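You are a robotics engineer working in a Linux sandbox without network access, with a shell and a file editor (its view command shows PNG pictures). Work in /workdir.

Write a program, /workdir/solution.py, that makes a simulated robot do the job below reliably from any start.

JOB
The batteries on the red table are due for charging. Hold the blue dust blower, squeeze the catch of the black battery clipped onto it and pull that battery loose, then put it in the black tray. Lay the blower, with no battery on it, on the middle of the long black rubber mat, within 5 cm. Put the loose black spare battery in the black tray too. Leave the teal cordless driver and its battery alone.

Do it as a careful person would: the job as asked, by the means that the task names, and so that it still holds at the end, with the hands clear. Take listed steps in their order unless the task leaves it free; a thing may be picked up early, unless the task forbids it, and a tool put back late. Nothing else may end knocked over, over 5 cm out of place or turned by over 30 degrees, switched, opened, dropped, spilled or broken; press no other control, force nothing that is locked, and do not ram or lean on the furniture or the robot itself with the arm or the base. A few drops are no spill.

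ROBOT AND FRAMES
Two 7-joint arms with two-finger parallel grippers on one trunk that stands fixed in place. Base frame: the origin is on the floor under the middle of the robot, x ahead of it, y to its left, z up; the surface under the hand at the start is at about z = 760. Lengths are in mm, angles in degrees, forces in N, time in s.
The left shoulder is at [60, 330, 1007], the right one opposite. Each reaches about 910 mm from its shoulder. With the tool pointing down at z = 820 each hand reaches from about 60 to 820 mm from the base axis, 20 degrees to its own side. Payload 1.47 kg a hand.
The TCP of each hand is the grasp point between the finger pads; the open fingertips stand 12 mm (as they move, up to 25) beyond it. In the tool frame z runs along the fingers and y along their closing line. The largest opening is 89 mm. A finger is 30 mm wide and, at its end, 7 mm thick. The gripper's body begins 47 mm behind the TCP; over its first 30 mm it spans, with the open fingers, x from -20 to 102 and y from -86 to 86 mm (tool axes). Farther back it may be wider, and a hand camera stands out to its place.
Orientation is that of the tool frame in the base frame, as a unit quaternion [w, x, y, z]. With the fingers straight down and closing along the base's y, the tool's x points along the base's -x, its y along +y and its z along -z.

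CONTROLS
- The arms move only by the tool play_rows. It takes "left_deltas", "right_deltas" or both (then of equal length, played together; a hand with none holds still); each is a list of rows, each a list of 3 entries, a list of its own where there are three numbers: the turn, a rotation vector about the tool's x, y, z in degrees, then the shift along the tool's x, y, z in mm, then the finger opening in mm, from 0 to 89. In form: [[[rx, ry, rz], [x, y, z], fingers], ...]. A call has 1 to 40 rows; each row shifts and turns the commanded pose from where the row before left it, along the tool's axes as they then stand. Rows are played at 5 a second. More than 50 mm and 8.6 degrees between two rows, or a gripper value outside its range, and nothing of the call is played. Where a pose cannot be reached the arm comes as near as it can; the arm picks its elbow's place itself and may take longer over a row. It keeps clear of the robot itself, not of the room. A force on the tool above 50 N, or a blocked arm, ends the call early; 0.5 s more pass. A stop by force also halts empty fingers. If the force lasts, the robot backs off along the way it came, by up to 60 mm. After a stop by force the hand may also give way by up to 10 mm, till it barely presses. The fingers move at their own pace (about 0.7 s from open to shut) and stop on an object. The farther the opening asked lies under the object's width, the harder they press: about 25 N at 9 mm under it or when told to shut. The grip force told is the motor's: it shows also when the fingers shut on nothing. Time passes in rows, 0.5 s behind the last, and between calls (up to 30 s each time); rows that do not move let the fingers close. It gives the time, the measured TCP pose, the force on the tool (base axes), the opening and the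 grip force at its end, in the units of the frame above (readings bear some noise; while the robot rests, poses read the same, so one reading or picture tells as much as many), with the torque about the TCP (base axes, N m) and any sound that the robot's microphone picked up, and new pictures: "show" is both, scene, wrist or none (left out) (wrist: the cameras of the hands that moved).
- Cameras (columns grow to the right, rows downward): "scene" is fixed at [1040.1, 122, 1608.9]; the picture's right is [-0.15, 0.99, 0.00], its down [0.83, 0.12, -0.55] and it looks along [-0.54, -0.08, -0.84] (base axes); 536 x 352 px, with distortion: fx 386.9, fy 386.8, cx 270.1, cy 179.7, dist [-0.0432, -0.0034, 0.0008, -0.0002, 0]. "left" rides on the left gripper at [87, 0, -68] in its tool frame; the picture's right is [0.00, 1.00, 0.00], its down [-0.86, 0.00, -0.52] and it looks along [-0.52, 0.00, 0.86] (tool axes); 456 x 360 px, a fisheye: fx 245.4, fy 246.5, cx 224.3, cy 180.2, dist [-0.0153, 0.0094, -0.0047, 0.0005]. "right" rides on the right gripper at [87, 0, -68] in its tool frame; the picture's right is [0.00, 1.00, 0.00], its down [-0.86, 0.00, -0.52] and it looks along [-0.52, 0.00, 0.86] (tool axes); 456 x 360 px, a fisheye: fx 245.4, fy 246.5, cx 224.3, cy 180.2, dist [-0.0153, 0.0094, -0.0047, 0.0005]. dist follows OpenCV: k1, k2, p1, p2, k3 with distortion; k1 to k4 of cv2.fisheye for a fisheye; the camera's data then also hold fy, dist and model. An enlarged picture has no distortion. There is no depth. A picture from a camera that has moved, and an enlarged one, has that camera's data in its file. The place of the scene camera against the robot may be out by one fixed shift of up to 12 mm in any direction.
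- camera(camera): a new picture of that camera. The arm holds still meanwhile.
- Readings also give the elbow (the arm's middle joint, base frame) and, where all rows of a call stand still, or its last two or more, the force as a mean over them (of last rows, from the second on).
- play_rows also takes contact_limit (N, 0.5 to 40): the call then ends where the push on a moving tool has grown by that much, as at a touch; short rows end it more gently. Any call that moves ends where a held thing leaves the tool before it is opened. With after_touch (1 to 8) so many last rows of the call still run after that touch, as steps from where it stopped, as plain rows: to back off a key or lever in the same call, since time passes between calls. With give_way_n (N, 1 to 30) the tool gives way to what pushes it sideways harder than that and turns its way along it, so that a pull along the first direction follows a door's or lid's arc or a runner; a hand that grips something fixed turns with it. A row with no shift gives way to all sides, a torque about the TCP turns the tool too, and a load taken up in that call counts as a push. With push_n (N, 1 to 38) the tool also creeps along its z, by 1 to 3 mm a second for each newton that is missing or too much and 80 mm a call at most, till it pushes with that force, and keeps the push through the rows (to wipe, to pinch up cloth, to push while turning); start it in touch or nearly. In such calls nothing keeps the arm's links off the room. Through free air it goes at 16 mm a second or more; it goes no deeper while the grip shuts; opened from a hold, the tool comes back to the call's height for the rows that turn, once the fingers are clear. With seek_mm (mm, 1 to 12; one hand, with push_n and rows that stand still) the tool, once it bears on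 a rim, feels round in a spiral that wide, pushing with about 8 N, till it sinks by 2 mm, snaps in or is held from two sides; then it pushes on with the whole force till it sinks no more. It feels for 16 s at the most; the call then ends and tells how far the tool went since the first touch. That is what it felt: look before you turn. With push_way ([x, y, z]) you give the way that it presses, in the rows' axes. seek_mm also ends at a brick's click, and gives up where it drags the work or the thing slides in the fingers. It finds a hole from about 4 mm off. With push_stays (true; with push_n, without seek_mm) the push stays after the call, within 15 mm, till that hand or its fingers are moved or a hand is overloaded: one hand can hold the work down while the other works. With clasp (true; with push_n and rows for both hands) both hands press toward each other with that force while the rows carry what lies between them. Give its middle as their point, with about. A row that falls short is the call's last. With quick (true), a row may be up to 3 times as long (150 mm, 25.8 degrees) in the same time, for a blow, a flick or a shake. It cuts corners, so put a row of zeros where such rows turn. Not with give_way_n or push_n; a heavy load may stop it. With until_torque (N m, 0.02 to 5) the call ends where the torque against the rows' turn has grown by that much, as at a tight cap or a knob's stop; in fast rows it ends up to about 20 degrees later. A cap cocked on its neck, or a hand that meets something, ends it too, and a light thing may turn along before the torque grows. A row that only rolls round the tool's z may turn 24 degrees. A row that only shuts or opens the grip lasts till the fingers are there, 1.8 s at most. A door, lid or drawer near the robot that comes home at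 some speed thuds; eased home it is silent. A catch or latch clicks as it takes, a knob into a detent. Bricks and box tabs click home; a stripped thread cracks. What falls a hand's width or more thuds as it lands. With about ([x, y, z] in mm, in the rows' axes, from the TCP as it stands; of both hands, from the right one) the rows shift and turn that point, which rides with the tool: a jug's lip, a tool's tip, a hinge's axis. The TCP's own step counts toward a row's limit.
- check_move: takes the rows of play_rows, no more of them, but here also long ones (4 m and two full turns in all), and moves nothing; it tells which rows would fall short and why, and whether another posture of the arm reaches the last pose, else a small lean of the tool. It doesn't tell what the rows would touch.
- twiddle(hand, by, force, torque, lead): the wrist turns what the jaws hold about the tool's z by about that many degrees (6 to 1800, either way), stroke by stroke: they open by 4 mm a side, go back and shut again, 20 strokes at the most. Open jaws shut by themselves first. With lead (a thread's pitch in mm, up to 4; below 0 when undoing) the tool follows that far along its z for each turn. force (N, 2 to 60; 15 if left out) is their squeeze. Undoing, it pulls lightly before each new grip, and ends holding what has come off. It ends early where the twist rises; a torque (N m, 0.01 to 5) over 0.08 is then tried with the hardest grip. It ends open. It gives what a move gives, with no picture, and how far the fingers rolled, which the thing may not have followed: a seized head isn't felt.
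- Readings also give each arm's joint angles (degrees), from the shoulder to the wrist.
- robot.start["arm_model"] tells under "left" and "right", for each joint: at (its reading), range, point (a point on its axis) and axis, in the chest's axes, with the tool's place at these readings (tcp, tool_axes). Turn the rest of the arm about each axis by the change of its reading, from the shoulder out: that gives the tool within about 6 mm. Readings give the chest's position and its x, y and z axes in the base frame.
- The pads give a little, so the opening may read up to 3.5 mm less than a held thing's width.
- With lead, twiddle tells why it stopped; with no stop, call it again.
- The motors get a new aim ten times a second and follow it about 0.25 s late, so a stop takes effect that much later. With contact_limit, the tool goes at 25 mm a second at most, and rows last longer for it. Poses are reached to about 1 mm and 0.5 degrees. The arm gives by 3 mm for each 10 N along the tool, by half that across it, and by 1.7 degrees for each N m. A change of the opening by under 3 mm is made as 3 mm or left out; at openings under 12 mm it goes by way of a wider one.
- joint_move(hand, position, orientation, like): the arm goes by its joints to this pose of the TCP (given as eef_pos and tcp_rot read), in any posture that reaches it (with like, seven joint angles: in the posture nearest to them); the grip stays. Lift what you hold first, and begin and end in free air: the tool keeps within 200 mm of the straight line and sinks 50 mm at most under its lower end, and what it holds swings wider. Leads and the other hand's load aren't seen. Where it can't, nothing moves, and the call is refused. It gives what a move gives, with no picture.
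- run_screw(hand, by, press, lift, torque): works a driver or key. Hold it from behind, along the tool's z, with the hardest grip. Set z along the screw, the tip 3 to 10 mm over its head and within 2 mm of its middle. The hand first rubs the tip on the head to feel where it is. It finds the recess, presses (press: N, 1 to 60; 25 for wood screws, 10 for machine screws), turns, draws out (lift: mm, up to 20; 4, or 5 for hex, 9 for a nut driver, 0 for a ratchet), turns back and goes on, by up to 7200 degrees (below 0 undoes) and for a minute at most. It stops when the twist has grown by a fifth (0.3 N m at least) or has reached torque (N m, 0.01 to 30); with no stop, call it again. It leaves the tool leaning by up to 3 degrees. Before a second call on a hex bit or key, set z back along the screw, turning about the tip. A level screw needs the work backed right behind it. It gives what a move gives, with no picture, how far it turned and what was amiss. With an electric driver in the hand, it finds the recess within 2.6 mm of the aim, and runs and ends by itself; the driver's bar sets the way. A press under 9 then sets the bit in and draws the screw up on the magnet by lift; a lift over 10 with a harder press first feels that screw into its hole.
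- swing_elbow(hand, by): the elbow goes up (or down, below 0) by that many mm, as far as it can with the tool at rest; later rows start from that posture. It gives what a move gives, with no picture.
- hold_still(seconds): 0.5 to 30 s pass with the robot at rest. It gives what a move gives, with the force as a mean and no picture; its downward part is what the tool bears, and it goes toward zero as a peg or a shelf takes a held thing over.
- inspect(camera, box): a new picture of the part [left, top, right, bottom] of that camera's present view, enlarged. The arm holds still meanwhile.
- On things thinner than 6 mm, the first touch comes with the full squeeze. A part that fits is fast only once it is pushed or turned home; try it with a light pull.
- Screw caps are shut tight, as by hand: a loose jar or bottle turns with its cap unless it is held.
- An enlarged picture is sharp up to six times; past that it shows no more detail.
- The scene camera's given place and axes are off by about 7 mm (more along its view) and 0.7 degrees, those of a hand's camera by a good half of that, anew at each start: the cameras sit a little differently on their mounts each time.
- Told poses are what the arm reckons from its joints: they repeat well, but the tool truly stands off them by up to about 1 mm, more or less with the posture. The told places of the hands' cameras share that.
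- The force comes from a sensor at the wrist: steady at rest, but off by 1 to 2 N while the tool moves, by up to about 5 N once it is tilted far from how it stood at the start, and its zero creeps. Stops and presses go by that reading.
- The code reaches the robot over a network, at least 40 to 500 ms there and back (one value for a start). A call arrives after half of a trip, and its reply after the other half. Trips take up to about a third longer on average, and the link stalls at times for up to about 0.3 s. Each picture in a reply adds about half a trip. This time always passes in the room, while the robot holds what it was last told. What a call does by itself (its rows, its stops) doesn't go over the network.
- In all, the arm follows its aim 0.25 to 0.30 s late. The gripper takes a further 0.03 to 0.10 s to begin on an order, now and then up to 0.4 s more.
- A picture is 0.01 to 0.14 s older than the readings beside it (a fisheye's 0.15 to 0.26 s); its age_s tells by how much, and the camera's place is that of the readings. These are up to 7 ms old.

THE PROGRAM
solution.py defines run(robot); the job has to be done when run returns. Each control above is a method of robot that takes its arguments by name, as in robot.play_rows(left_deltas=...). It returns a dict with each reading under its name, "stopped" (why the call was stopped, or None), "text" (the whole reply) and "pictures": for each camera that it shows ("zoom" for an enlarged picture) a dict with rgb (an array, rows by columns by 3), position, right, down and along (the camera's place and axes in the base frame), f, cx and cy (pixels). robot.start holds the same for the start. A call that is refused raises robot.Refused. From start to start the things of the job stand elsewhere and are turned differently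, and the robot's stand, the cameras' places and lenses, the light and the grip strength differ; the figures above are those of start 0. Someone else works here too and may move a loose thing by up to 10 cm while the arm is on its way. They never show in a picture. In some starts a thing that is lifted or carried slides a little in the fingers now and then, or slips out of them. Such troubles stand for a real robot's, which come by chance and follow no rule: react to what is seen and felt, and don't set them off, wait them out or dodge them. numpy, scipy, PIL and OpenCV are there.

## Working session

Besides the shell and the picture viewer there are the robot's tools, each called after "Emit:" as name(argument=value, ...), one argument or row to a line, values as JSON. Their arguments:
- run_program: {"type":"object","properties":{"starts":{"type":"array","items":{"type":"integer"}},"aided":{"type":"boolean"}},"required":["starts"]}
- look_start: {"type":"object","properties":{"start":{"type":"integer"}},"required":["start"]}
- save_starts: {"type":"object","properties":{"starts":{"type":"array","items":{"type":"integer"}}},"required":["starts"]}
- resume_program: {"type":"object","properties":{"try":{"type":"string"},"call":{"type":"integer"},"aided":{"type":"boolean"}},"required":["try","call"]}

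Start 0 reads:
clock: 0.0
left_eef_pos: [378.5, 267.3, 1074.8]
left_tcp_rot: [0.001, 0.0, 1.0, 0.0]
left_ft_force: [0.0, 0.0, 0.0]
left_torque: [0.0, 0.0, 0.0]
left_finger_gap: 88.7
left_grasp_force: 0.1
left_joint angles: [64.6, -40.9, -36.6, 125.8, -23.0, 89.0, -144.3]
left_elbow: [20.1, 487.9, 1256.0]
right_eef_pos: [381.2, -88.2, 1092.9]
right_tcp_rot: [0.0, 0.0, 1.0, 0.0]
right_ft_force: [0.0, 0.0, 0.0]
right_torque: [0.0, 0.0, 0.0]
right_finger_gap: 88.7
right_grasp_force: 0.0
right_joint angles: [44.8, -14.7, -6.7, 111.5, -1.7, 83.2, -141.5]
right_elbow: [46.9, -351.0, 1304.0]
chest position: [-0.1, 0.0, 1007.0]
chest axes: [[1.0, -0.0002, 0.0], [0.0002, 1.0, 0.0], [0.0, 0.0, 1.0]]
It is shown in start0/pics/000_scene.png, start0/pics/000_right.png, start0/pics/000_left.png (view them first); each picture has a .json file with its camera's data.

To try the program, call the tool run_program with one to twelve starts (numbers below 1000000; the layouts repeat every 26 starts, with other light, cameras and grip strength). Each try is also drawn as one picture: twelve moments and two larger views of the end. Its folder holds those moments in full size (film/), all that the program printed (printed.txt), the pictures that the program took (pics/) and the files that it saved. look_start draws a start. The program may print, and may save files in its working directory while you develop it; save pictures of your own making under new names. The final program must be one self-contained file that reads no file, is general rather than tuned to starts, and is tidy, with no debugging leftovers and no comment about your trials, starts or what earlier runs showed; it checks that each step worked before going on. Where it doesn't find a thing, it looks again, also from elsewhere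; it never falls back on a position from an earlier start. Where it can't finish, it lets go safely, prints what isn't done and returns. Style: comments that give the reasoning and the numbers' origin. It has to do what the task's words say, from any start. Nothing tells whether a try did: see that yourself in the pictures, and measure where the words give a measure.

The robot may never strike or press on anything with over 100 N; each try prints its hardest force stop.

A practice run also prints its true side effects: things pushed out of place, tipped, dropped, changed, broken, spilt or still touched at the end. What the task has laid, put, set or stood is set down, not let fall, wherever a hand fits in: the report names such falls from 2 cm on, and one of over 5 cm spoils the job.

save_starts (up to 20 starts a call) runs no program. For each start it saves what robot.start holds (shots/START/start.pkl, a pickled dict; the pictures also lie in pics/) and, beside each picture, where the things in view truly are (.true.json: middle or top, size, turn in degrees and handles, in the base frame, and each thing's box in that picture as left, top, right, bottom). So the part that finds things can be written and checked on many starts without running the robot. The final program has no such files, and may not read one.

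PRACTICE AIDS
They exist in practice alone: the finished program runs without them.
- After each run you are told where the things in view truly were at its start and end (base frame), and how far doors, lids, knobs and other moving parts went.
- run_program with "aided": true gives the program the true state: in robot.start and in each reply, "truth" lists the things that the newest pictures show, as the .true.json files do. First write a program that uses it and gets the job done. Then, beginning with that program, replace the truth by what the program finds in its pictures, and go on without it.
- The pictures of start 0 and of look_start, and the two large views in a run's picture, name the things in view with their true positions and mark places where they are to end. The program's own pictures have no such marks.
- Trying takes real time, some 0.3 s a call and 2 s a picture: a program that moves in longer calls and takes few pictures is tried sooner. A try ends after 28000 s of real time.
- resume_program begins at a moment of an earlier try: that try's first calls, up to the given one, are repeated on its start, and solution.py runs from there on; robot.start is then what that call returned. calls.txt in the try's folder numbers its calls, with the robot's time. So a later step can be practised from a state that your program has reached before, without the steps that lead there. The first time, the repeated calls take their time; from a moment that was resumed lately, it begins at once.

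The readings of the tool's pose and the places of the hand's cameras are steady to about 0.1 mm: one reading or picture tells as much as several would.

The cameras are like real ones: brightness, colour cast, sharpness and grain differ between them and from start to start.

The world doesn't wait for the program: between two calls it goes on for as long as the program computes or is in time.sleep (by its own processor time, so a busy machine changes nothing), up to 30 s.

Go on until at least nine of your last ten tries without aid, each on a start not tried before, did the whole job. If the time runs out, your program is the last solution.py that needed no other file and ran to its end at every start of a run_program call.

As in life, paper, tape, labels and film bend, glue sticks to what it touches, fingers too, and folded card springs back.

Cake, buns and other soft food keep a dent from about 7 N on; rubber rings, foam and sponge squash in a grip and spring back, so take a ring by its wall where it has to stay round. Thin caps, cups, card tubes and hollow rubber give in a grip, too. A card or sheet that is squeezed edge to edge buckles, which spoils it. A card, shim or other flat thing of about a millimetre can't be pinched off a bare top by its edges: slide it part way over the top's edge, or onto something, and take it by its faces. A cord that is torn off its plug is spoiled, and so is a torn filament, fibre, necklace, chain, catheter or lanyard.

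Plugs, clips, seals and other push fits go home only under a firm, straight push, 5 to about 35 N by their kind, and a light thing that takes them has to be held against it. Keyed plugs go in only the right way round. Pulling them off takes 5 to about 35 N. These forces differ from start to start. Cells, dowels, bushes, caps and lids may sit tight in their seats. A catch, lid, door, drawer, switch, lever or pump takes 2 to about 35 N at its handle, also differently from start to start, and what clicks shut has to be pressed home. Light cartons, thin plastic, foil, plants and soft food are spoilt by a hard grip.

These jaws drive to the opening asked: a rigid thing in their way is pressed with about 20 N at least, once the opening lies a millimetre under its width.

```bash
cd /workdir; ls -laR . | head -50; cat start0/pics/*.json; nproc; python3 -V; pip list 2>/dev/null
```

```text
.:
total 16
drwxr-xr-x  4 agent agent 4096 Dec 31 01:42 .
drwxr-xr-x 22 root  root  4096 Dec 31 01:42 ..
drwxr-xr-x  2 agent agent 4096 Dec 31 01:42 pics
drwxr-xr-x  3 agent agent 4096 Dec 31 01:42 start0

./pics:
total 8
drwxr-xr-x 2 agent agent 4096 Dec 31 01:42 .
drwxr-xr-x 4 agent agent 4096 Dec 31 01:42 ..

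./start0:
total 12
drwxr-xr-x 3 agent agent 4096 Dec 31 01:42 .
drwxr-xr-x 4 agent agent 4096 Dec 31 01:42 ..
drwxr-xr-x 2 agent agent 4096 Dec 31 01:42 pics

./start0/pics:
total 784
drwxr-xr-x 2 agent agent   4096 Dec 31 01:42 .
drwxr-xr-x 3 agent agent   4096 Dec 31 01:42 ..
-rw-r--r-- 1 agent agent    266 Jan  1  1970 000_left.json
-rw-r--r-- 1 agent agent 232263 Jan  1  1970 000_left.png
-rw-r--r-- 1 agent agent    267 Jan  1  1970 000_right.json
-rw-r--r-- 1 agent agent 228930 Jan  1  1970 000_right.png
-rw-r--r-- 1 agent agent    275 Jan  1  1970 000_scene.json
-rw-r--r-- 1 agent agent 317147 Jan  1  1970 000_scene.png
{"position": [291.4, 267.3, 1142.8], "right": [0.0, 1.0, -0.0001], "down": [0.8553, -0.0, 0.5182], "along": [0.5182, -0.0001, -0.8553], "f": 245.4, "cx": 224.3, "cy": 180.2, "fy": 246.5, "dist": [-0.0153, 0.0094, -0.0047, 0.0005], "model": "fisheye", "age_s": 0.246}{"position": [294.7, -88.0, 1160.0], "right": [0.0, 1.0, 0.0004], "down": [0.8561, -0.0002, 0.5169], "along": [0.5169, 0.0003, -0.8561], "f": 245.4, "cx": 224.3, "cy": 180.2, "fy": 246.5, "dist": [-0.0153, 0.0094, -0.0047, 0.0005], "model": "fisheye", "age_s": 0.205}{"position": [1040.1, 122.0, 1608.9], "right": [-0.1456, 0.9893, 0.0], "down": [0.827, 0.1217, -0.5488], "along": [-0.543, -0.0799, -0.8359], "f": 386.9, "cx": 270.1, "cy": 179.7, "fy": 386.8, "dist": [-0.0432, -0.0034, 0.0008, -0.0002, 0], "model": "radial", "age_s": 0.032}2
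Python 3.13.15
```

View /workdir/start0/pics/000_scene.png

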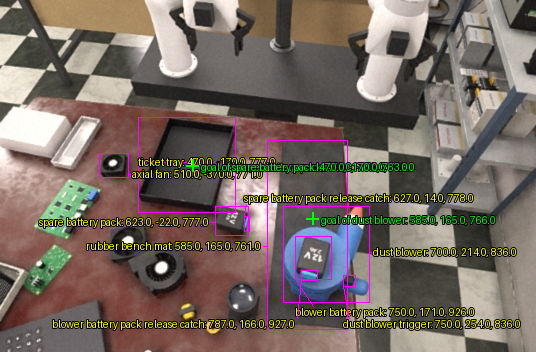

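View /workdir/start0/pics/000_right.png

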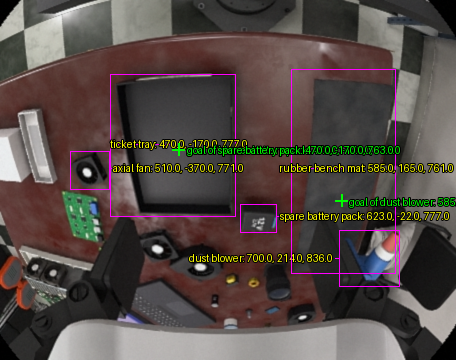

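View /workdir/start0/pics/000_left.png

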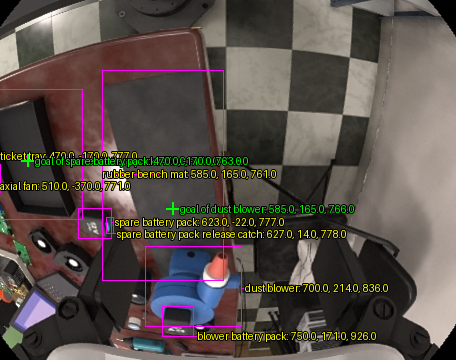

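Emit:
save_starts(
  starts=[0,1,2,3,4,5,6,7,8,9,10,11,12],
)

```text
shots/0: start.pkl, pics/000_scene.true.json, pics/000_right.true.json, pics/000_left.true.json
shots/1: start.pkl, pics/000_scene.true.json, pics/000_right.true.json, pics/000_left.true.json
shots/2: start.pkl, pics/000_scene.true.json, pics/000_right.true.json, pics/000_left.true.json
shots/3: start.pkl, pics/000_scene.true.json, pics/000_right.true.json, pics/000_left.true.json
shots/4: start.pkl, pics/000_scene.true.json, pics/000_right.true.json, pics/000_left.true.json
shots/5: start.pkl, pics/000_scene.true.json, pics/000_right.true.json, pics/000_left.true.json
shots/6: start.pkl, pics/000_scene.true.json, pics/000_right.true.json, pics/000_left.true.json
shots/7: start.pkl, pics/000_scene.true.json, pics/000_right.true.json, pics/000_left.true.json
shots/8: start.pkl, pics/000_scene.true.json, pics/000_right.true.json, pics/000_left.true.json
shots/9: start.pkl, pics/000_scene.true.json, pics/000_right.true.json, pics/000_left.true.json
shots/10: start.pkl, pics/000_scene.true.json, pics/000_right.true.json, pics/000_left.true.json
shots/11: start.pkl, pics/000_scene.true.json, pics/000_right.true.json, pics/000_left.true.json
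shots/12: start.pkl, pics/000_scene.true.json, pics/000_right.true.json, pics/000_left.true.json
```

Emit:
save_starts(
  starts=[13,14,15,16,17,18,19,20,21,22,23,24,25],
)

```text
shots/13: start.pkl, pics/000_scene.true.json, pics/000_right.true.json, pics/000_left.true.json
shots/14: start.pkl, pics/000_scene.true.json, pics/000_right.true.json, pics/000_left.true.json
shots/15: start.pkl, pics/000_scene.true.json, pics/000_right.true.json, pics/000_left.true.json
shots/16: start.pkl, pics/000_scene.true.json, pics/000_right.true.json, pics/000_left.true.json
shots/17: start.pkl, pics/000_scene.true.json, pics/000_right.true.json, pics/000_left.true.json
shots/18: start.pkl, pics/000_scene.true.json, pics/000_right.true.json, pics/000_left.true.json
shots/19: start.pkl, pics/000_scene.true.json, pics/000_right.true.json, pics/000_left.true.json
shots/20: start.pkl, pics/000_scene.true.json, pics/000_right.true.json, pics/000_left.true.json
shots/21: start.pkl, pics/000_scene.true.json, pics/000_right.true.json, pics/000_left.true.json
shots/22: start.pkl, pics/000_scene.true.json, pics/000_right.true.json, pics/000_left.true.json
shots/23: start.pkl, pics/000_scene.true.json, pics/000_right.true.json, pics/000_left.true.json
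shots/24: start.pkl, pics/000_scene.true.json, pics/000_right.true.json, pics/000_left.true.json
shots/25: start.pkl, pics/000_scene.true.json, pics/000_right.true.json, pics/000_left.true.json
```

```bash
cd /workdir; ls shots/0 shots/0/pics; cat shots/0/pics/000_scene.true.json; echo; python3 -c "
import pickle
d=pickle.load(open('shots/0/start.pkl','rb'))
for k,v in d.items():
    if k!='pictures': print(k,':',v)
print({k:list(v.keys()) for k,v in d['pictures'].items()})
"
mkdir -p dev; cat > dev/sheet.py <<'E'
import pickle, numpy as np, cv2
for g in range(0,26,6):
    ims=[]
    for s in range(g,min(g+6,26)):
        d=pickle.load(open(f'shots/{s}/start.pkl','rb'))
        im=cv2.resize(d['pictures']['scene']['rgb'],None,fx=1.5,fy=1.5,interpolation=cv2.INTER_CUBIC)[:,:,::-1].copy()
        cv2.putText(im,str(s),(5,25),0,0.9,(0,255,255),2)
        ims.append(im)
    while len(ims)<6: ims.append(ims[0]*0)
    cv2.imwrite(f'dev/sheet{g}.png',np.vstack([np.hstack(ims[i:i+2]) for i in (0,2,4)]))
E
python3 dev/sheet.py
```

```text
shots/0:
pics
start.pkl

shots/0/pics:
000_left.json
000_left.png
000_left.true.json
000_right.json
000_right.png
000_right.true.json
000_scene.json
000_scene.png
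000_scene.true.json
{"time_s": 0.0, "things": [{"name": "dust blower", "centre": [700.0, 214.0, 836.0], "size": [184.0, 216.0, 147.0], "yaw": -98.0, "tilt": 0, "foot_top_z": [763.0, 910.0], "box": [283, 206, 369, 302]}, {"name": "blower battery pack", "centre": [750.0, 171.0, 926.0], "size": [52.0, 68.0, 34.0], "yaw": -98.0, "tilt": 0, "foot_top_z": [909.0, 943.0], "box": [295, 236, 331, 279]}, {"name": "ticket tray", "top": [470.0, -170.0, 763.0], "size": [180.0, 250.0], "yaw": -90.0}, {"name": "rubber bench mat", "centre": [585.0, 165.0, 761.0], "size": [170.0, 500.0, 3.0], "yaw": -86.0, "tilt": 0, "foot_top_z": [760.0, 763.0], "box": [267, 140, 347, 329]}, {"name": "spare battery pack", "centre": [623.0, -22.0, 777.0], "size": [52.0, 68.0, 34.0], "yaw": -6.0, "tilt": 0, "foot_top_z": [760.0, 794.0], "box": [215, 206, 248, 235]}, {"name": "ticket tray", "centre": [470.0, -170.0, 777.0], "size": [190.0, 260.0, 35.0], "yaw": -90.0, "tilt": 0, "foot_top_z": [760.0, 795.0], "box": [138, 117, 235, 212]}, {"name": "spare battery pack release catch", "centre": [627.0, 14.0, 778.0], "handles": [[627.0, 17.0, 773.0]], "moves": "turns", "axis": [-0.99, 0.11, 0.0], "pivot": [627.0, 12.0, 787.0], "now": -0.0, "shut_open": [0.0, 14.0], "box": [244, 216, 249, 231]}, {"name": "dust blower trigger", "centre": [750.0, 254.0, 836.0], "handles": [[750.0, 254.0, 841.0]], "moves": "slides", "axis": [0.0, 0.0, -1.0], "now": -0.0, "shut_open": [0.0, 5.0], "box": [343, 275, 355, 286]}, {"name": "blower battery pack release catch", "centre": [787.0, 166.0, 927.0], "handles": [[789.0, 166.0, 922.0]], "moves": "turns", "axis": [0.14, 0.99, 0.0], "pivot": [784.0, 167.0, 936.0], "now": -0.0, "shut_open": [0.0, 14.0], "box": [301, 270, 317, 280]}, {"name": "axial fan", "centre": [510.0, -370.0, 771.0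], "size": [60.0, 60.0, 22.0], "yaw": -75.0, "tilt": 0, "foot_top_z": [760.0, 782.0], "box": [99, 153, 128, 177]}]}
stopped : None
text : clock: 0.0
left_eef_pos: [378.5, 267.3, 1074.8]
left_tcp_rot: [0.001, 0.0, 1.0, 0.0]
left_ft_force: [0.0, 0.0, 0.0]
left_torque: [0.0, 0.0, 0.0]
left_finger_gap: 88.7
left_grasp_force: 0.1
left_joint angles: [64.6, -40.9, -36.6, 125.8, -23.0, 89.0, -144.3]
left_elbow: [20.1, 487.9, 1256.0]
right_eef_pos: [381.2, -88.2, 1092.9]
right_tcp_rot: [0.0, 0.0, 1.0, 0.0]
right_ft_force: [0.0, 0.0, 0.0]
right_torque: [0.0, 0.0, 0.0]
right_finger_gap: 88.7
right_grasp_force: 0.0
right_joint angles: [44.8, -14.7, -6.7, 111.5, -1.7, 83.2, -141.5]
right_elbow: [46.9, -351.0, 1304.0]
chest position: [-0.1, 0.0, 1007.0]
chest axes: [[1.0, -0.0002, 0.0], [0.0002, 1.0, 0.0], [0.0, 0.0, 1.0]]
clock : 0.0
left_eef_pos : [378.5, 267.3, 1074.8]
left_tcp_rot : [0.001, 0.0, 1.0, 0.0]
left_ft_force : [0.0, 0.0, 0.0]
left_torque : [0.0, 0.0, 0.0]
left_finger_gap : 88.7
left_grasp_force : 0.1
left_joint angles : [64.6, -40.9, -36.6, 125.8, -23.0, 89.0, -144.3]
left_elbow : [20.1, 487.9, 1256.0]
right_eef_pos : [381.2, -88.2, 1092.9]
right_tcp_rot : [0.0, 0.0, 1.0, 0.0]
right_ft_force : [0.0, 0.0, 0.0]
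right_torque : [0.0, 0.0, 0.0]
right_finger_gap : 88.7
right_grasp_force : 0.0
right_joint angles : [44.8, -14.7, -6.7, 111.5, -1.7, 83.2, -141.5]
right_elbow : [46.9, -351.0, 1304.0]
chest position : [-0.1, 0.0, 1007.0]
chest axes : [[1.0, -0.0002, 0.0], [0.0002, 1.0, 0.0], [0.0, 0.0, 1.0]]
arm_model : {'left': {'at': [64.63, -40.89, -36.62, 125.84, -23.03, 88.98, -144.27], 'range': [[-175.0, 175.0], [-116.0, 118.0], [-175.0, 175.0], [-3.0, 181.0], [-175.0, 175.0], [-95.0, 178.0], [-175.0, 175.0]], 'point': [[60.0, 330.0, 0.0], [60.0, 330.0, 0.0], [-22.2, 503.3, 221.5], [19.8, 487.9, 249.1], [316.5, 311.9, 314.7], [316.5, 311.9, 314.7], [378.3, 267.6, 217.8]], 'axis': [[0.0, 0.0, -1.0], [0.9036, 0.4284, 0.0], [0.2804, -0.5915, -0.756], [0.532, 0.7513, -0.3905], [-0.8119, 0.5836, 0.0168], [0.5837, 0.812, 0.0008], [-0.0013, 0.0, 1.0]], 'slides': [False, False, False, False, False, False, False], 'tcp': [378.5, 267.6, 68.0], 'tool_axes': [[-1.0, -0.0003, -0.0013], [-0.0003, 1.0, 0.0], [0.0013, 0.0, -1.0]]}, 'right': {'at': [44.82, -14.75, -6.7, 111.48, -1.68, 83.17, -141.47], 'range': [[-175.0, 175.0], [-116.0, 118.0], [-175.0, 175.0], [-3.0, 181.0], [-175.0, 175.0], [-95.0, 178.0], [-175.0, 175.0]], 'point': [[60.0, -330.0, 0.0], [60.0, -330.0, 0.0], [7.1, -382.6, 283.3], [47.2, -351.4, 296.6], [321.8, -135.5, 332.8], [321.8, -135.5, 332.8], [381.2, -88.2, 235.8]], 'axis': [[0.0, 0.0, 1.0], [-0.7049, 0.7093, 0.0], [-0.1806, -0.1794, 0.9671], [-0.6201, 0.784, 0.0297], [0.7766, 0.6187, -0.1189], [-0.6231, 0.7822, 0.0005], [-0.0003, 0.0004, -1.0]], 'slides': [False, False, False, False, False, False, False], 'tcp': [381.2, -88.1, 86.0], 'tool_axes': [[-1.0, -0.0001, 0.0003], [-0.0001, 1.0, 0.0004], [-0.0003, 0.0004, -1.0]]}}
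{'scene': ['position', 'right', 'down', 'along', 'f', 'cx', 'cy', 'fy', 'dist', 'model', 'age_s', 'rgb'], 'right': ['position', 'right', 'down', 'along', 'f', 'cx', 'cy', 'fy', 'dist', 'model', 'age_s', 'rgb'], 'left': ['position', 'right', 'down', 'along', 'f', 'cx', 'cy', 'fy', 'dist', 'model', 'age_s', 'rgb']}
```

View /workdir/dev/sheet0.png

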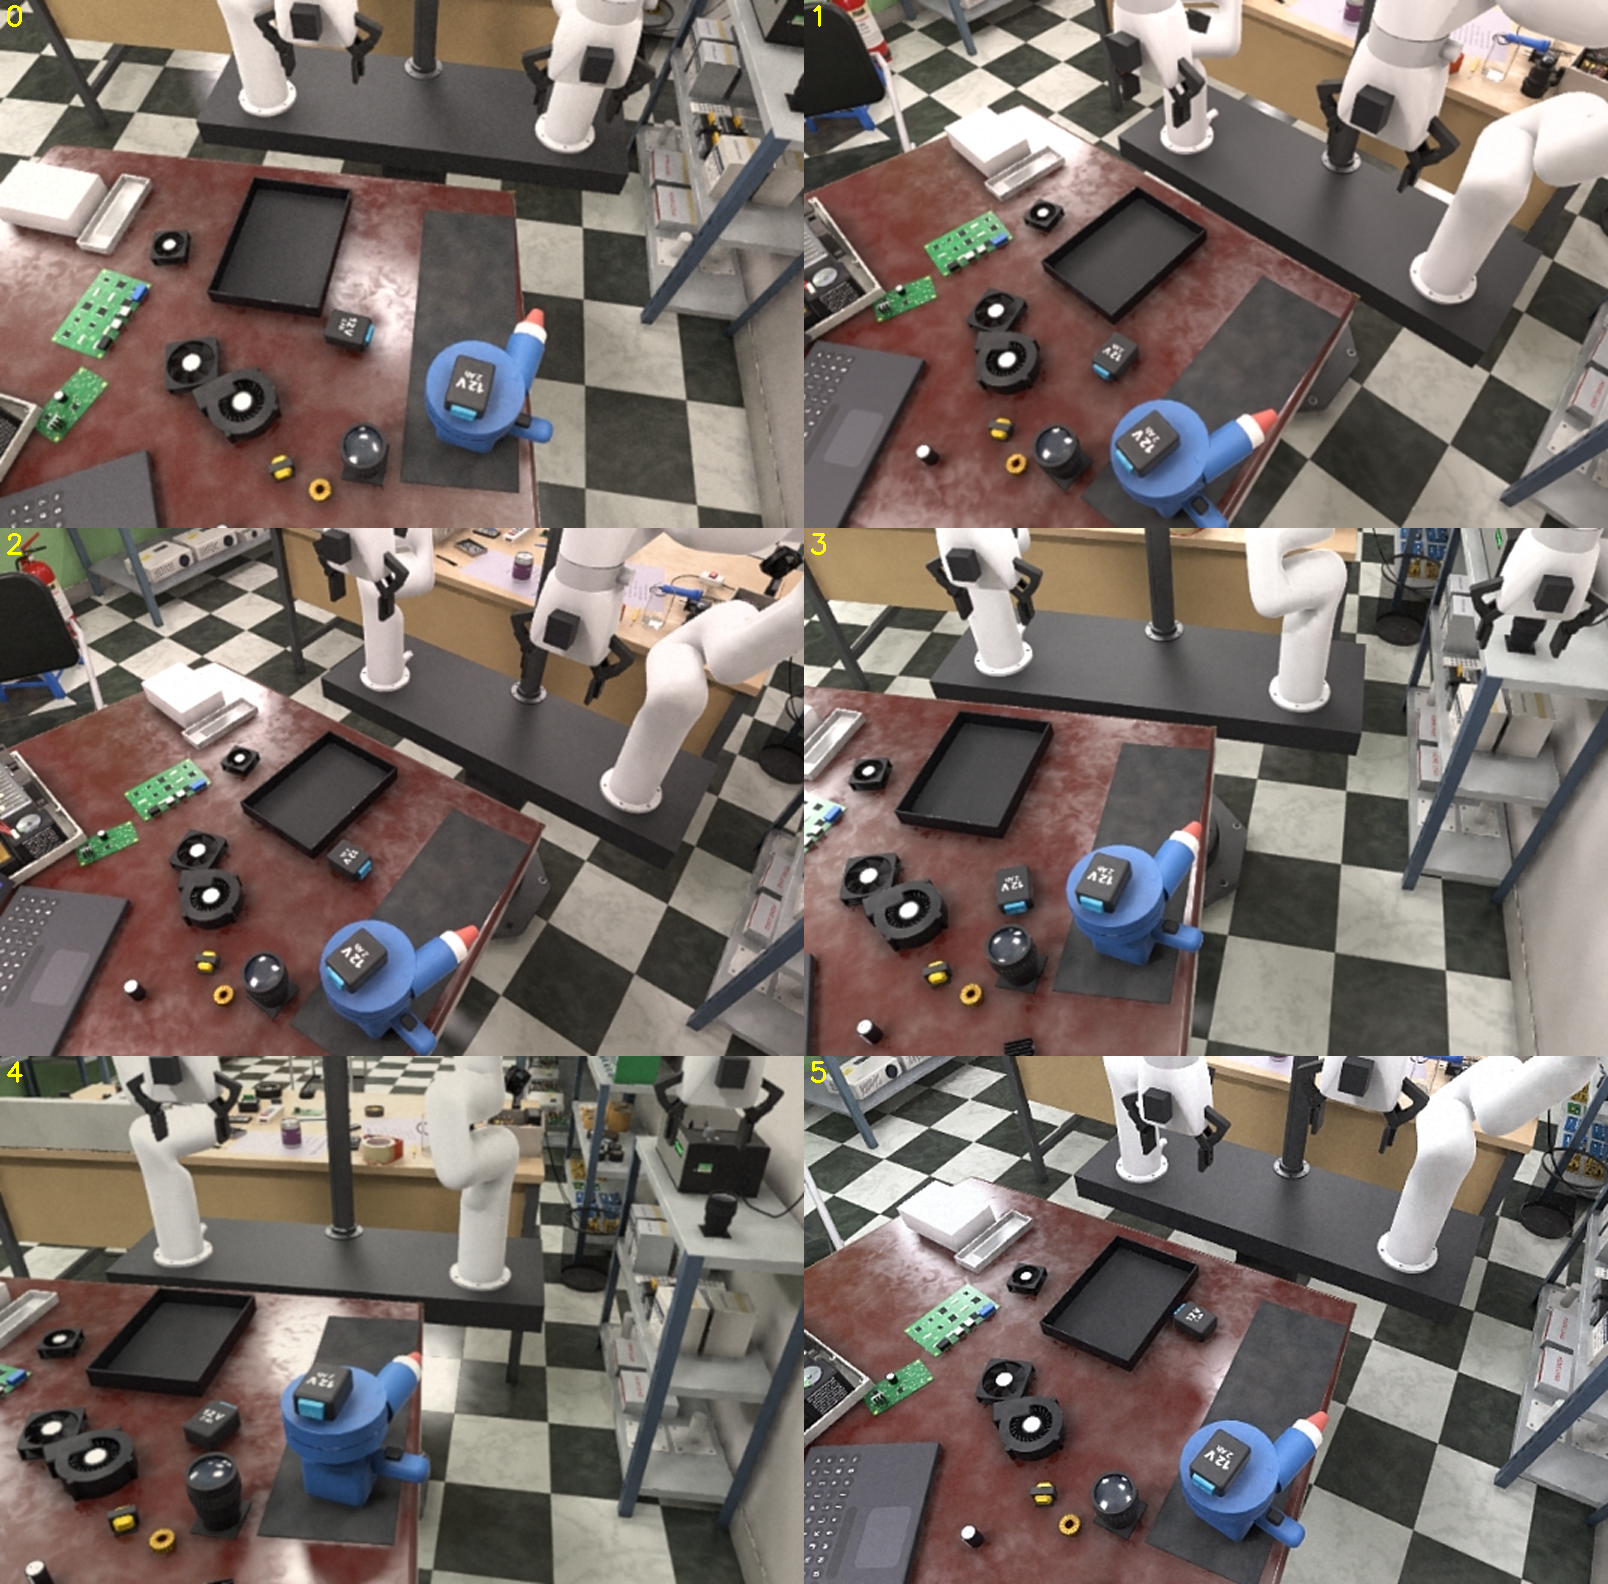

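View /workdir/dev/sheet6.png

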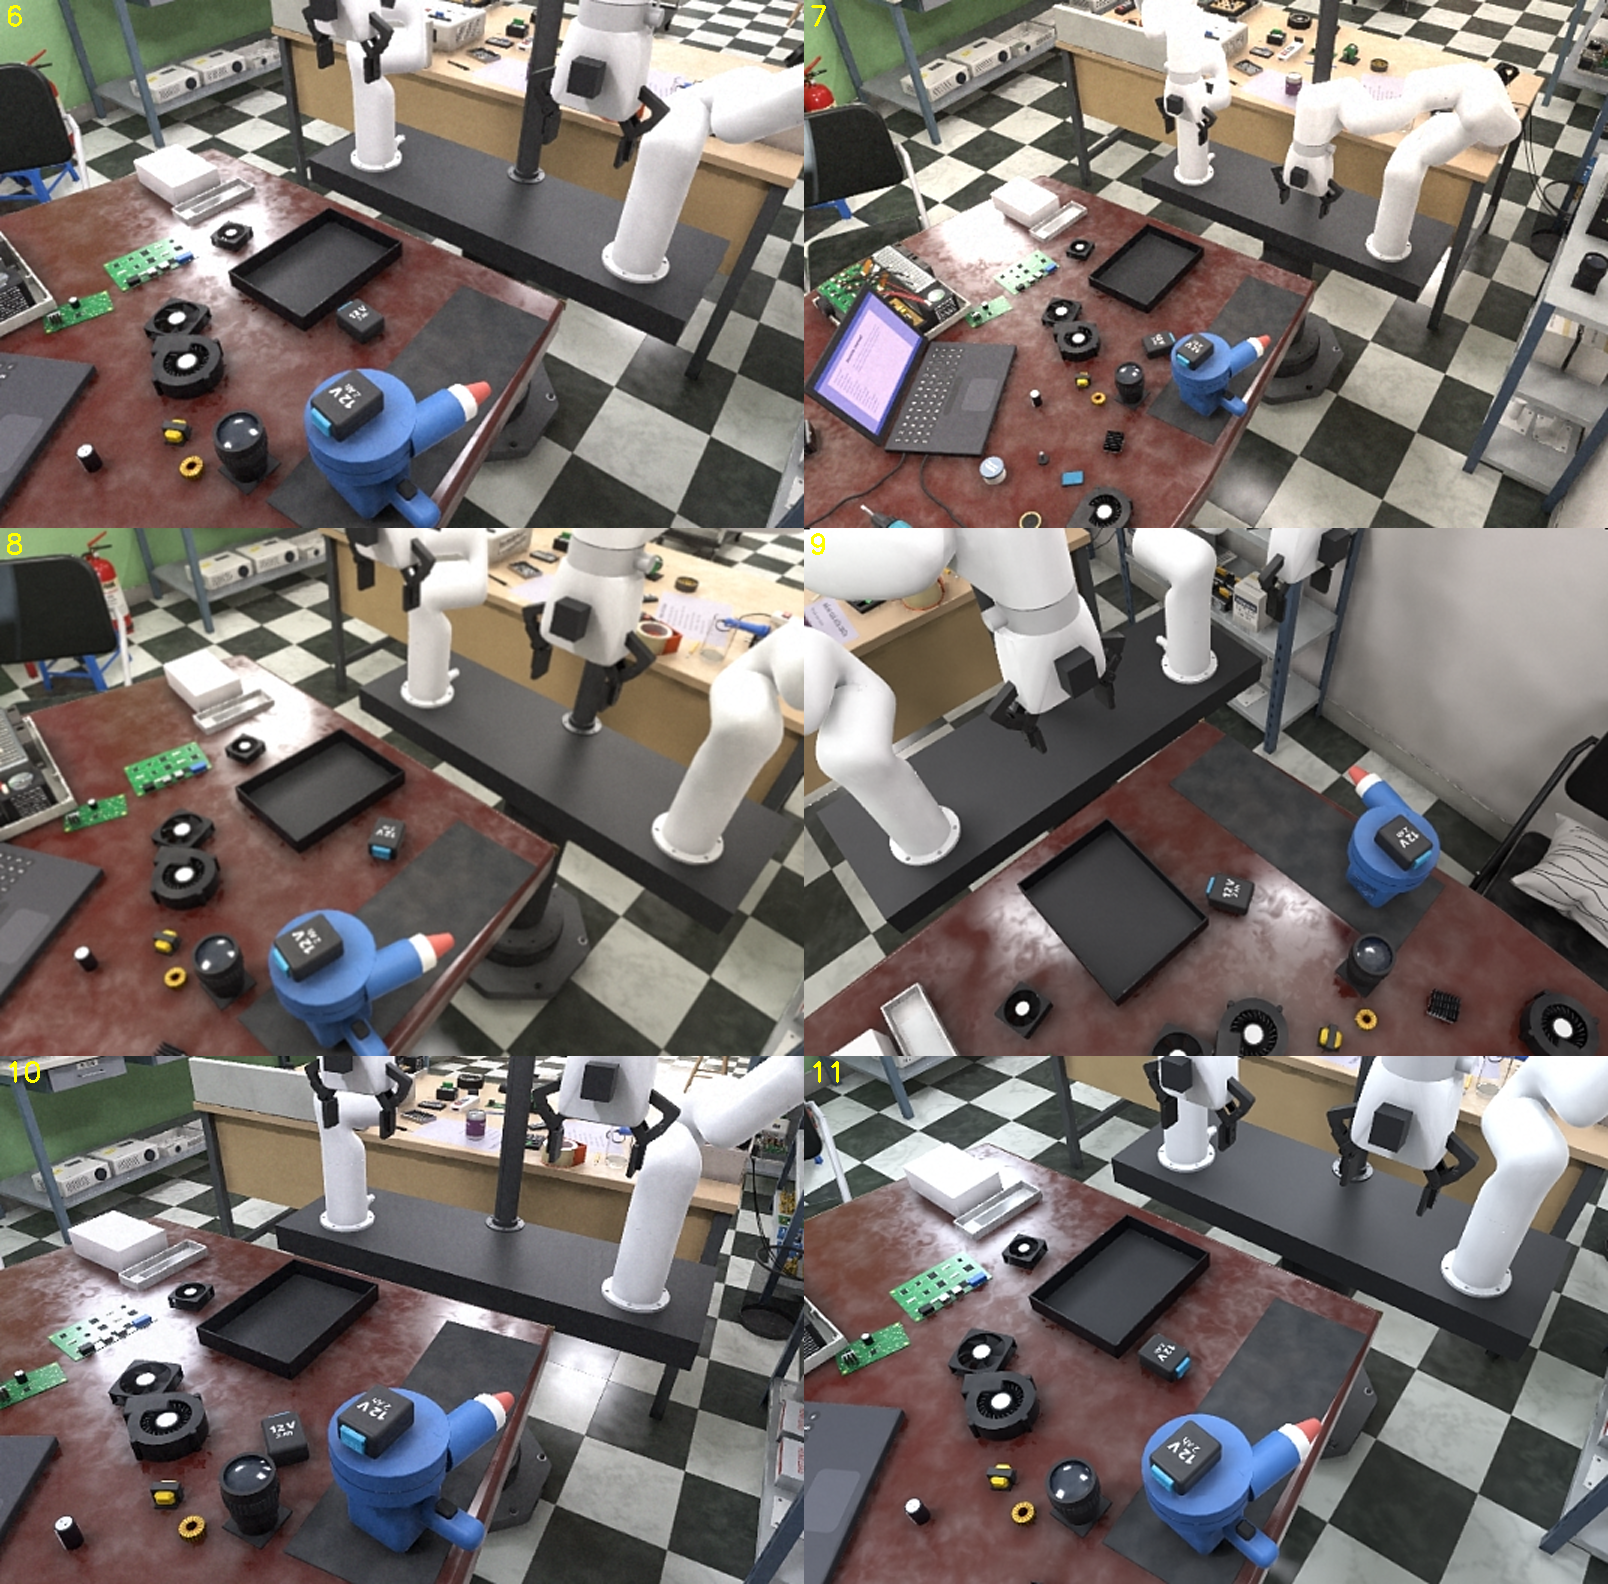

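```bash
cd /workdir; cat > dev/list.py <<'E'
import json,pickle
for s in range(26):
    T={}
    for c in ('scene','left','right'):
        for t in json.load(open(f'shots/{s}/pics/000_{c}.true.json'))['things']:
            if 'centre' in t: T.setdefault(t['name'],t)
    d=pickle.load(open(f'shots/{s}/start.pkl','rb'))
    print('==',s,[round(x) for x in d['left_eef_pos']],[round(x) for x in d['right_eef_pos']],[round(x) for x in d['pictures']['scene']['position']],d['chest position'])
    for n,t in sorted(T.items()):
        if 'size' in t: print('   ',n,*[int(x) for x in t['centre']],'|',*[int(x) for x in t['size']],'|',t['yaw'],t['tilt'] or '')
E
python3 dev/list.py
```

```text
== 0 [378, 267, 1075] [381, -88, 1093] [1040, 122, 1609] [-0.1, 0.0, 1007.0]
    axial fan 510 -370 771 | 60 60 22 | -75.0 
    blower battery pack 750 171 926 | 52 68 34 | -98.0 
    dust blower 700 214 836 | 184 216 147 | -98.0 
    rubber bench mat 585 165 761 | 170 500 3 | -86.0 
    spare battery pack 623 -22 777 | 52 68 34 | -6.0 
    ticket tray 470 -170 777 | 190 260 35 | -90.0 
== 1 [328, 215, 1160] [381, -90, 1132] [841, 392, 1616] [-0.1, 0.1, 1007.0]
    blower battery pack 700 171 926 | 52 68 34 | -98.0 
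    dust blower 650 214 836 | 184 216 147 | -98.0 
    rubber bench mat 535 165 761 | 170 500 3 | -86.0 
    spare battery pack 596 -20 777 | 52 68 34 | -84.0 
    ticket tray 420 -170 777 | 190 260 35 | -90.0 
== 2 [334, 205, 1135] [374, -115, 1164] [952, 394, 1576] [0.0, -0.1, 1007.1]
    blower battery pack 750 171 926 | 52 68 34 | -98.0 
    dust blower 700 214 836 | 184 216 147 | -98.0 
    rubber bench mat 585 165 761 | 170 500 3 | -86.0 
    spare battery pack 568 -13 777 | 52 68 34 | 1.0 
    ticket tray 470 -170 777 | 190 260 35 | -90.0 
== 3 [334, 621, 1106] [372, -123, 1091] [1125, 345, 1632] [0.0, -0.2, 1007.1]
    axial fan 460 -420 771 | 60 60 22 | -75.0 
    blower battery pack 700 121 926 | 52 68 34 | -98.0 
    dust blower 650 164 836 | 184 216 147 | -98.0 
    rubber bench mat 535 115 761 | 170 500 3 | -86.0 
    spare battery pack 648 -60 777 | 52 68 34 | -66.0 
    ticket tray 420 -220 777 | 190 260 35 | -90.0 
== 4 [311, 642, 1133] [378, -100, 1124] [1291, 354, 1416] [-0.0, -0.1, 1007.0]
    blower battery pack 700 171 926 | 52 68 34 | -98.0 
    dust blower 650 214 836 | 184 216 147 | -98.0 
    rubber bench mat 535 165 761 | 170 500 3 | -86.0 
    spare battery pack 624 -24 777 | 52 68 34 | 71.0 
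    ticket tray 420 -170 777 | 190 260 35 | -90.0 
== 5 [331, 210, 1150] [391, -33, 1078] [1029, 342, 1576] [0.1, -0.1, 1006.9]
    axial fan 510 -320 771 | 60 60 22 | -75.0 
    blower battery pack 750 221 926 | 52 68 34 | -98.0 
    dust blower 700 264 836 | 184 216 147 | -98.0 
    rubber bench mat 585 215 761 | 170 500 3 | -86.0 
    spare battery pack 459 30 777 | 52 68 34 | 171.0 
    ticket tray 470 -120 777 | 190 260 35 | -90.0 
== 6 [363, 288, 1107] [378, -100, 1122] [1035, 525, 1464] [-0.1, -0.1, 1007.1]
    axial fan 510 -320 771 | 60 60 22 | -75.0 
    blower battery pack 750 221 926 | 52 68 34 | -98.0 
    dust blower 700 264 836 | 184 216 147 | -98.0 
    rubber bench mat 585 215 761 | 170 500 3 | -86.0 
    spare battery pack 536 41 777 | 52 68 34 | 174.0 
    ticket tray 470 -120 777 | 190 260 35 | -90.0 
== 7 [412, 209, 1073] [366, -140, 1116] [1552, 691, 2015] [0.0, 0.1, 1007.0]
    blower battery pack 800 171 926 | 52 68 34 | -98.0 
    dust blower 750 214 836 | 184 216 147 | -98.0 
    rubber bench mat 635 165 761 | 170 500 3 | -86.0 
    spare battery pack 727 15 777 | 52 68 34 | 56.0 
    ticket tray 520 -170 777 | 190 260 35 | -90.0 
== 8 [352, 172, 1133] [364, -145, 1152] [927, 440, 1511] [0.1, 0.1, 1007.0]
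    blower battery pack 750 121 926 | 52 68 34 | -98.0 
    dust blower 700 164 836 | 184 216 147 | -98.0 
    rubber bench mat 585 115 761 | 170 500 3 | -86.0 
    spare battery pack 475 -36 777 | 52 68 34 | -60.0 
    ticket tray 470 -220 777 | 190 260 35 | -90.0 
== 9 [382, 261, 1132] [370, -127, 1157] [806, -318, 1642] [-0.0, 0.1, 1006.9]
    blower battery pack 700 171 926 | 52 68 34 | -98.0 
    dust blower 650 214 836 | 184 216 147 | -98.0 
    rubber bench mat 535 165 761 | 170 500 3 | -86.0 
    spare battery pack 540 -15 777 | 52 68 34 | 119.0 
    ticket tray 420 -170 777 | 190 260 35 | -90.0 
== 10 [380, 265, 1101] [384, -76, 1093] [1140, 410, 1372] [-0.0, 0.2, 1006.9]
    blower battery pack 750 171 926 | 52 68 34 | -98.0 
    dust blower 700 214 836 | 184 216 147 | -98.0 
    rubber bench mat 585 165 761 | 170 500 3 | -86.0 
    spare battery pack 712 3 777 | 52 68 34 | 138.0 
    ticket tray 470 -170 777 | 190 260 35 | -90.0 
== 11 [407, 219, 1102] [386, -67, 1067] [1011, 383, 1538] [-0.1, 0.1, 1007.1]
    axial fan 510 -370 771 | 60 60 22 | -75.0 
    blower battery pack 750 171 926 | 52 68 34 | -98.0 
    dust blower 700 214 836 | 184 216 147 | -98.0 
    rubber bench mat 585 165 761 | 170 500 3 | -86.0 
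    spare battery pack 565 -8 777 | 52 68 34 | -1.0 
    ticket tray 470 -170 777 | 190 260 35 | -90.0 
== 12 [312, 642, 1106] [379, -99, 1065] [1206, 411, 1600] [0.1, -0.0, 1007.0]
    axial fan 510 -370 771 | 60 60 22 | -75.0 
    blower battery pack 750 171 926 | 52 68 34 | -98.0 
    dust blower 700 214 836 | 184 216 147 | -98.0 
    rubber bench mat 585 165 761 | 170 500 3 | -86.0 
    spare battery pack 729 18 777 | 52 68 34 | 179.0 
    ticket tray 470 -170 777 | 190 260 35 | -90.0 
== 13 [341, 192, 1124] [385, -70, 1113] [1060, 169, 1642] [0.0, 0.0, 1007.2]
    blower battery pack 800 221 926 | 52 68 34 | -98.0 
    dust blower 750 264 836 | 184 216 147 | -98.0 
    rubber bench mat 635 215 761 | 170 500 3 | -86.0 
    spare battery pack 786 29 777 | 52 68 34 | 79.0 
    ticket tray 520 -120 777 | 190 260 35 | -90.0 
== 14 [335, 204, 1144] [380, -98, 1136] [502, 699, 1524] [0.1, 0.0, 1007.0]
    axial fan 510 -320 771 | 60 60 22 | -75.0 
    blower battery pack 750 221 926 | 52 68 34 | -98.0 
    dust blower 700 264 836 | 184 216 147 | -98.0 
    rubber bench mat 585 215 761 | 170 500 3 | -86.0 
    spare battery pack 740 25 777 | 52 68 34 | 163.0 
    ticket tray 470 -120 777 | 190 260 35 | -90.0 
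== 15 [307, 645, 1096] [378, -103, 1102] [877, 756, 1609] [0.1, -0.1, 1006.9]
    axial fan 460 -370 771 | 60 60 22 | -75.0 
    blower battery pack 700 171 926 | 52 68 34 | -98.0 
    dust blower 650 214 836 | 184 216 147 | -98.0 
    rubber bench mat 535 165 761 | 170 500 3 | -86.0 
    spare battery pack 458 -7 777 | 52 68 34 | -82.0 
    ticket tray 420 -170 777 | 190 260 35 | -90.0 
== 16 [403, 227, 1065] [442, -135, 1060] [975, 396, 1507] [0.1, -0.1, 1006.8]
    axial fan 510 -420 771 | 60 60 22 | -75.0 
    blower battery pack 750 121 926 | 52 68 34 | -98.0 
    dust blower 700 164 836 | 184 216 147 | -98.0 
    lamp blower 773 -204 777 | 110 102 34 | -50.0 
    rubber bench mat 585 115 761 | 170 500 3 | -86.0 
    spare battery pack 610 -70 777 | 52 68 34 | 4.0 
    ticket tray 470 -220 777 | 190 260 35 | -90.0 
== 17 [380, 265, 1141] [386, -69, 1061] [1147, 333, 1468] [-0.1, 0.1, 1007.1]
    axial fan 510 -320 771 | 60 60 22 | -75.0 
    blower battery pack 750 221 926 | 52 68 34 | -98.0 
    dust blower 700 264 836 | 184 216 147 | -98.0 
    rubber bench mat 585 215 761 | 170 500 3 | -86.0 
    spare battery pack 644 -7 777 | 52 68 34 | -5.0 
    ticket tray 470 -120 777 | 190 260 35 | -90.0 
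== 18 [334, 622, 1101] [369, -131, 1104] [1765, 735, 1908] [0.0, -0.1, 1006.9]
    axial fan 460 -420 771 | 60 60 22 | -75.0 
    blower battery pack 700 121 926 | 52 68 34 | -98.0 
    dust blower 650 164 836 | 184 216 147 | -98.0 
    rubber bench mat 535 115 761 | 170 500 3 | -86.0 
    spare battery pack 576 -66 777 | 52 68 34 | -51.0 
    ticket tray 420 -220 777 | 190 260 35 | -90.0 
== 19 [376, 270, 1064] [378, -100, 1119] [1096, 178, 1502] [0.0, 0.3, 1007.1]
    axial fan 460 -370 771 | 60 60 22 | -75.0 
    blower battery pack 700 171 926 | 52 68 34 | -98.0 
    dust blower 650 214 836 | 184 216 147 | -98.0 
    rubber bench mat 535 165 761 | 170 500 3 | -86.0 
    spare battery pack 439 10 777 | 52 68 34 | 89.0 
    ticket tray 420 -170 777 | 190 260 35 | -90.0 
== 20 [371, 278, 1108] [382, -83, 1068] [1270, -190, 1835] [0.0, -0.0, 1006.9]
    axial fan 510 -370 771 | 60 60 22 | -75.0 
    blower battery pack 750 171 926 | 52 68 34 | -98.0 
    dust blower 700 214 836 | 184 216 147 | -98.0 
    rubber bench mat 585 165 761 | 170 500 3 | -86.0 
    spare battery pack 449 -9 777 | 52 68 34 | -26.0 
    ticket tray 470 -170 777 | 190 260 35 | -90.0 
== 21 [337, 620, 1126] [432, -164, 1074] [1246, 124, 1604] [-0.1, -0.1, 1007.0]
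    axial fan 510 -420 771 | 60 60 22 | -75.0 
    blower battery pack 750 121 926 | 52 68 34 | -98.0 
    dust blower 700 164 836 | 184 216 147 | -98.0 
    rubber bench mat 585 115 761 | 170 500 3 | -86.0 
    spare battery pack 655 -76 777 | 52 68 34 | 71.0 
    ticket tray 470 -220 777 | 190 260 35 | -90.0 
== 22 [358, 159, 1121] [360, -154, 1124] [638, 531, 1558] [0.3, 0.0, 1007.1]
    blower battery pack 750 121 926 | 52 68 34 | -98.0 
    dust blower 700 164 836 | 184 216 147 | -98.0 
    rubber bench mat 585 115 761 | 170 500 3 | -86.0 
    spare battery pack 649 -35 777 | 52 68 34 | -65.0 
    ticket tray 470 -220 777 | 190 260 35 | -90.0 
== 23 [431, 167, 1062] [378, -102, 1105] [990, 226, 1552] [-0.0, 0.1, 1007.0]
    blower battery pack 700 121 926 | 52 68 34 | -98.0 
    dust blower 650 164 836 | 184 216 147 | -98.0 
    rubber bench mat 535 115 761 | 170 500 3 | -86.0 
    spare battery pack 453 -70 777 | 52 68 34 | -54.0 
    ticket tray 420 -220 777 | 190 260 35 | -90.0 
== 24 [400, 233, 1063] [387, -61, 1120] [1205, 373, 1437] [-0.0, -0.1, 1007.0]
    blower battery pack 800 221 926 | 52 68 34 | -98.0 
    dust blower 750 264 836 | 184 216 147 | -98.0 
    rubber bench mat 635 215 761 | 170 500 3 | -86.0 
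    spare battery pack 600 47 777 | 52 68 34 | -156.0 
    ticket tray 520 -120 777 | 190 260 35 | -90.0 
== 25 [381, 263, 1086] [377, -105, 1123] [1085, 76, 1632] [0.1, -0.1, 1007.0]
    blower battery pack 800 221 926 | 52 68 34 | -98.0 
    dust blower 750 264 836 | 184 216 147 | -98.0 
    rubber bench mat 635 215 761 | 170 500 3 | -86.0 
    spare battery pack 710 62 777 | 52 68 34 | -133.0 
    ticket tray 520 -120 777 | 190 260 35 | -90.0 
```

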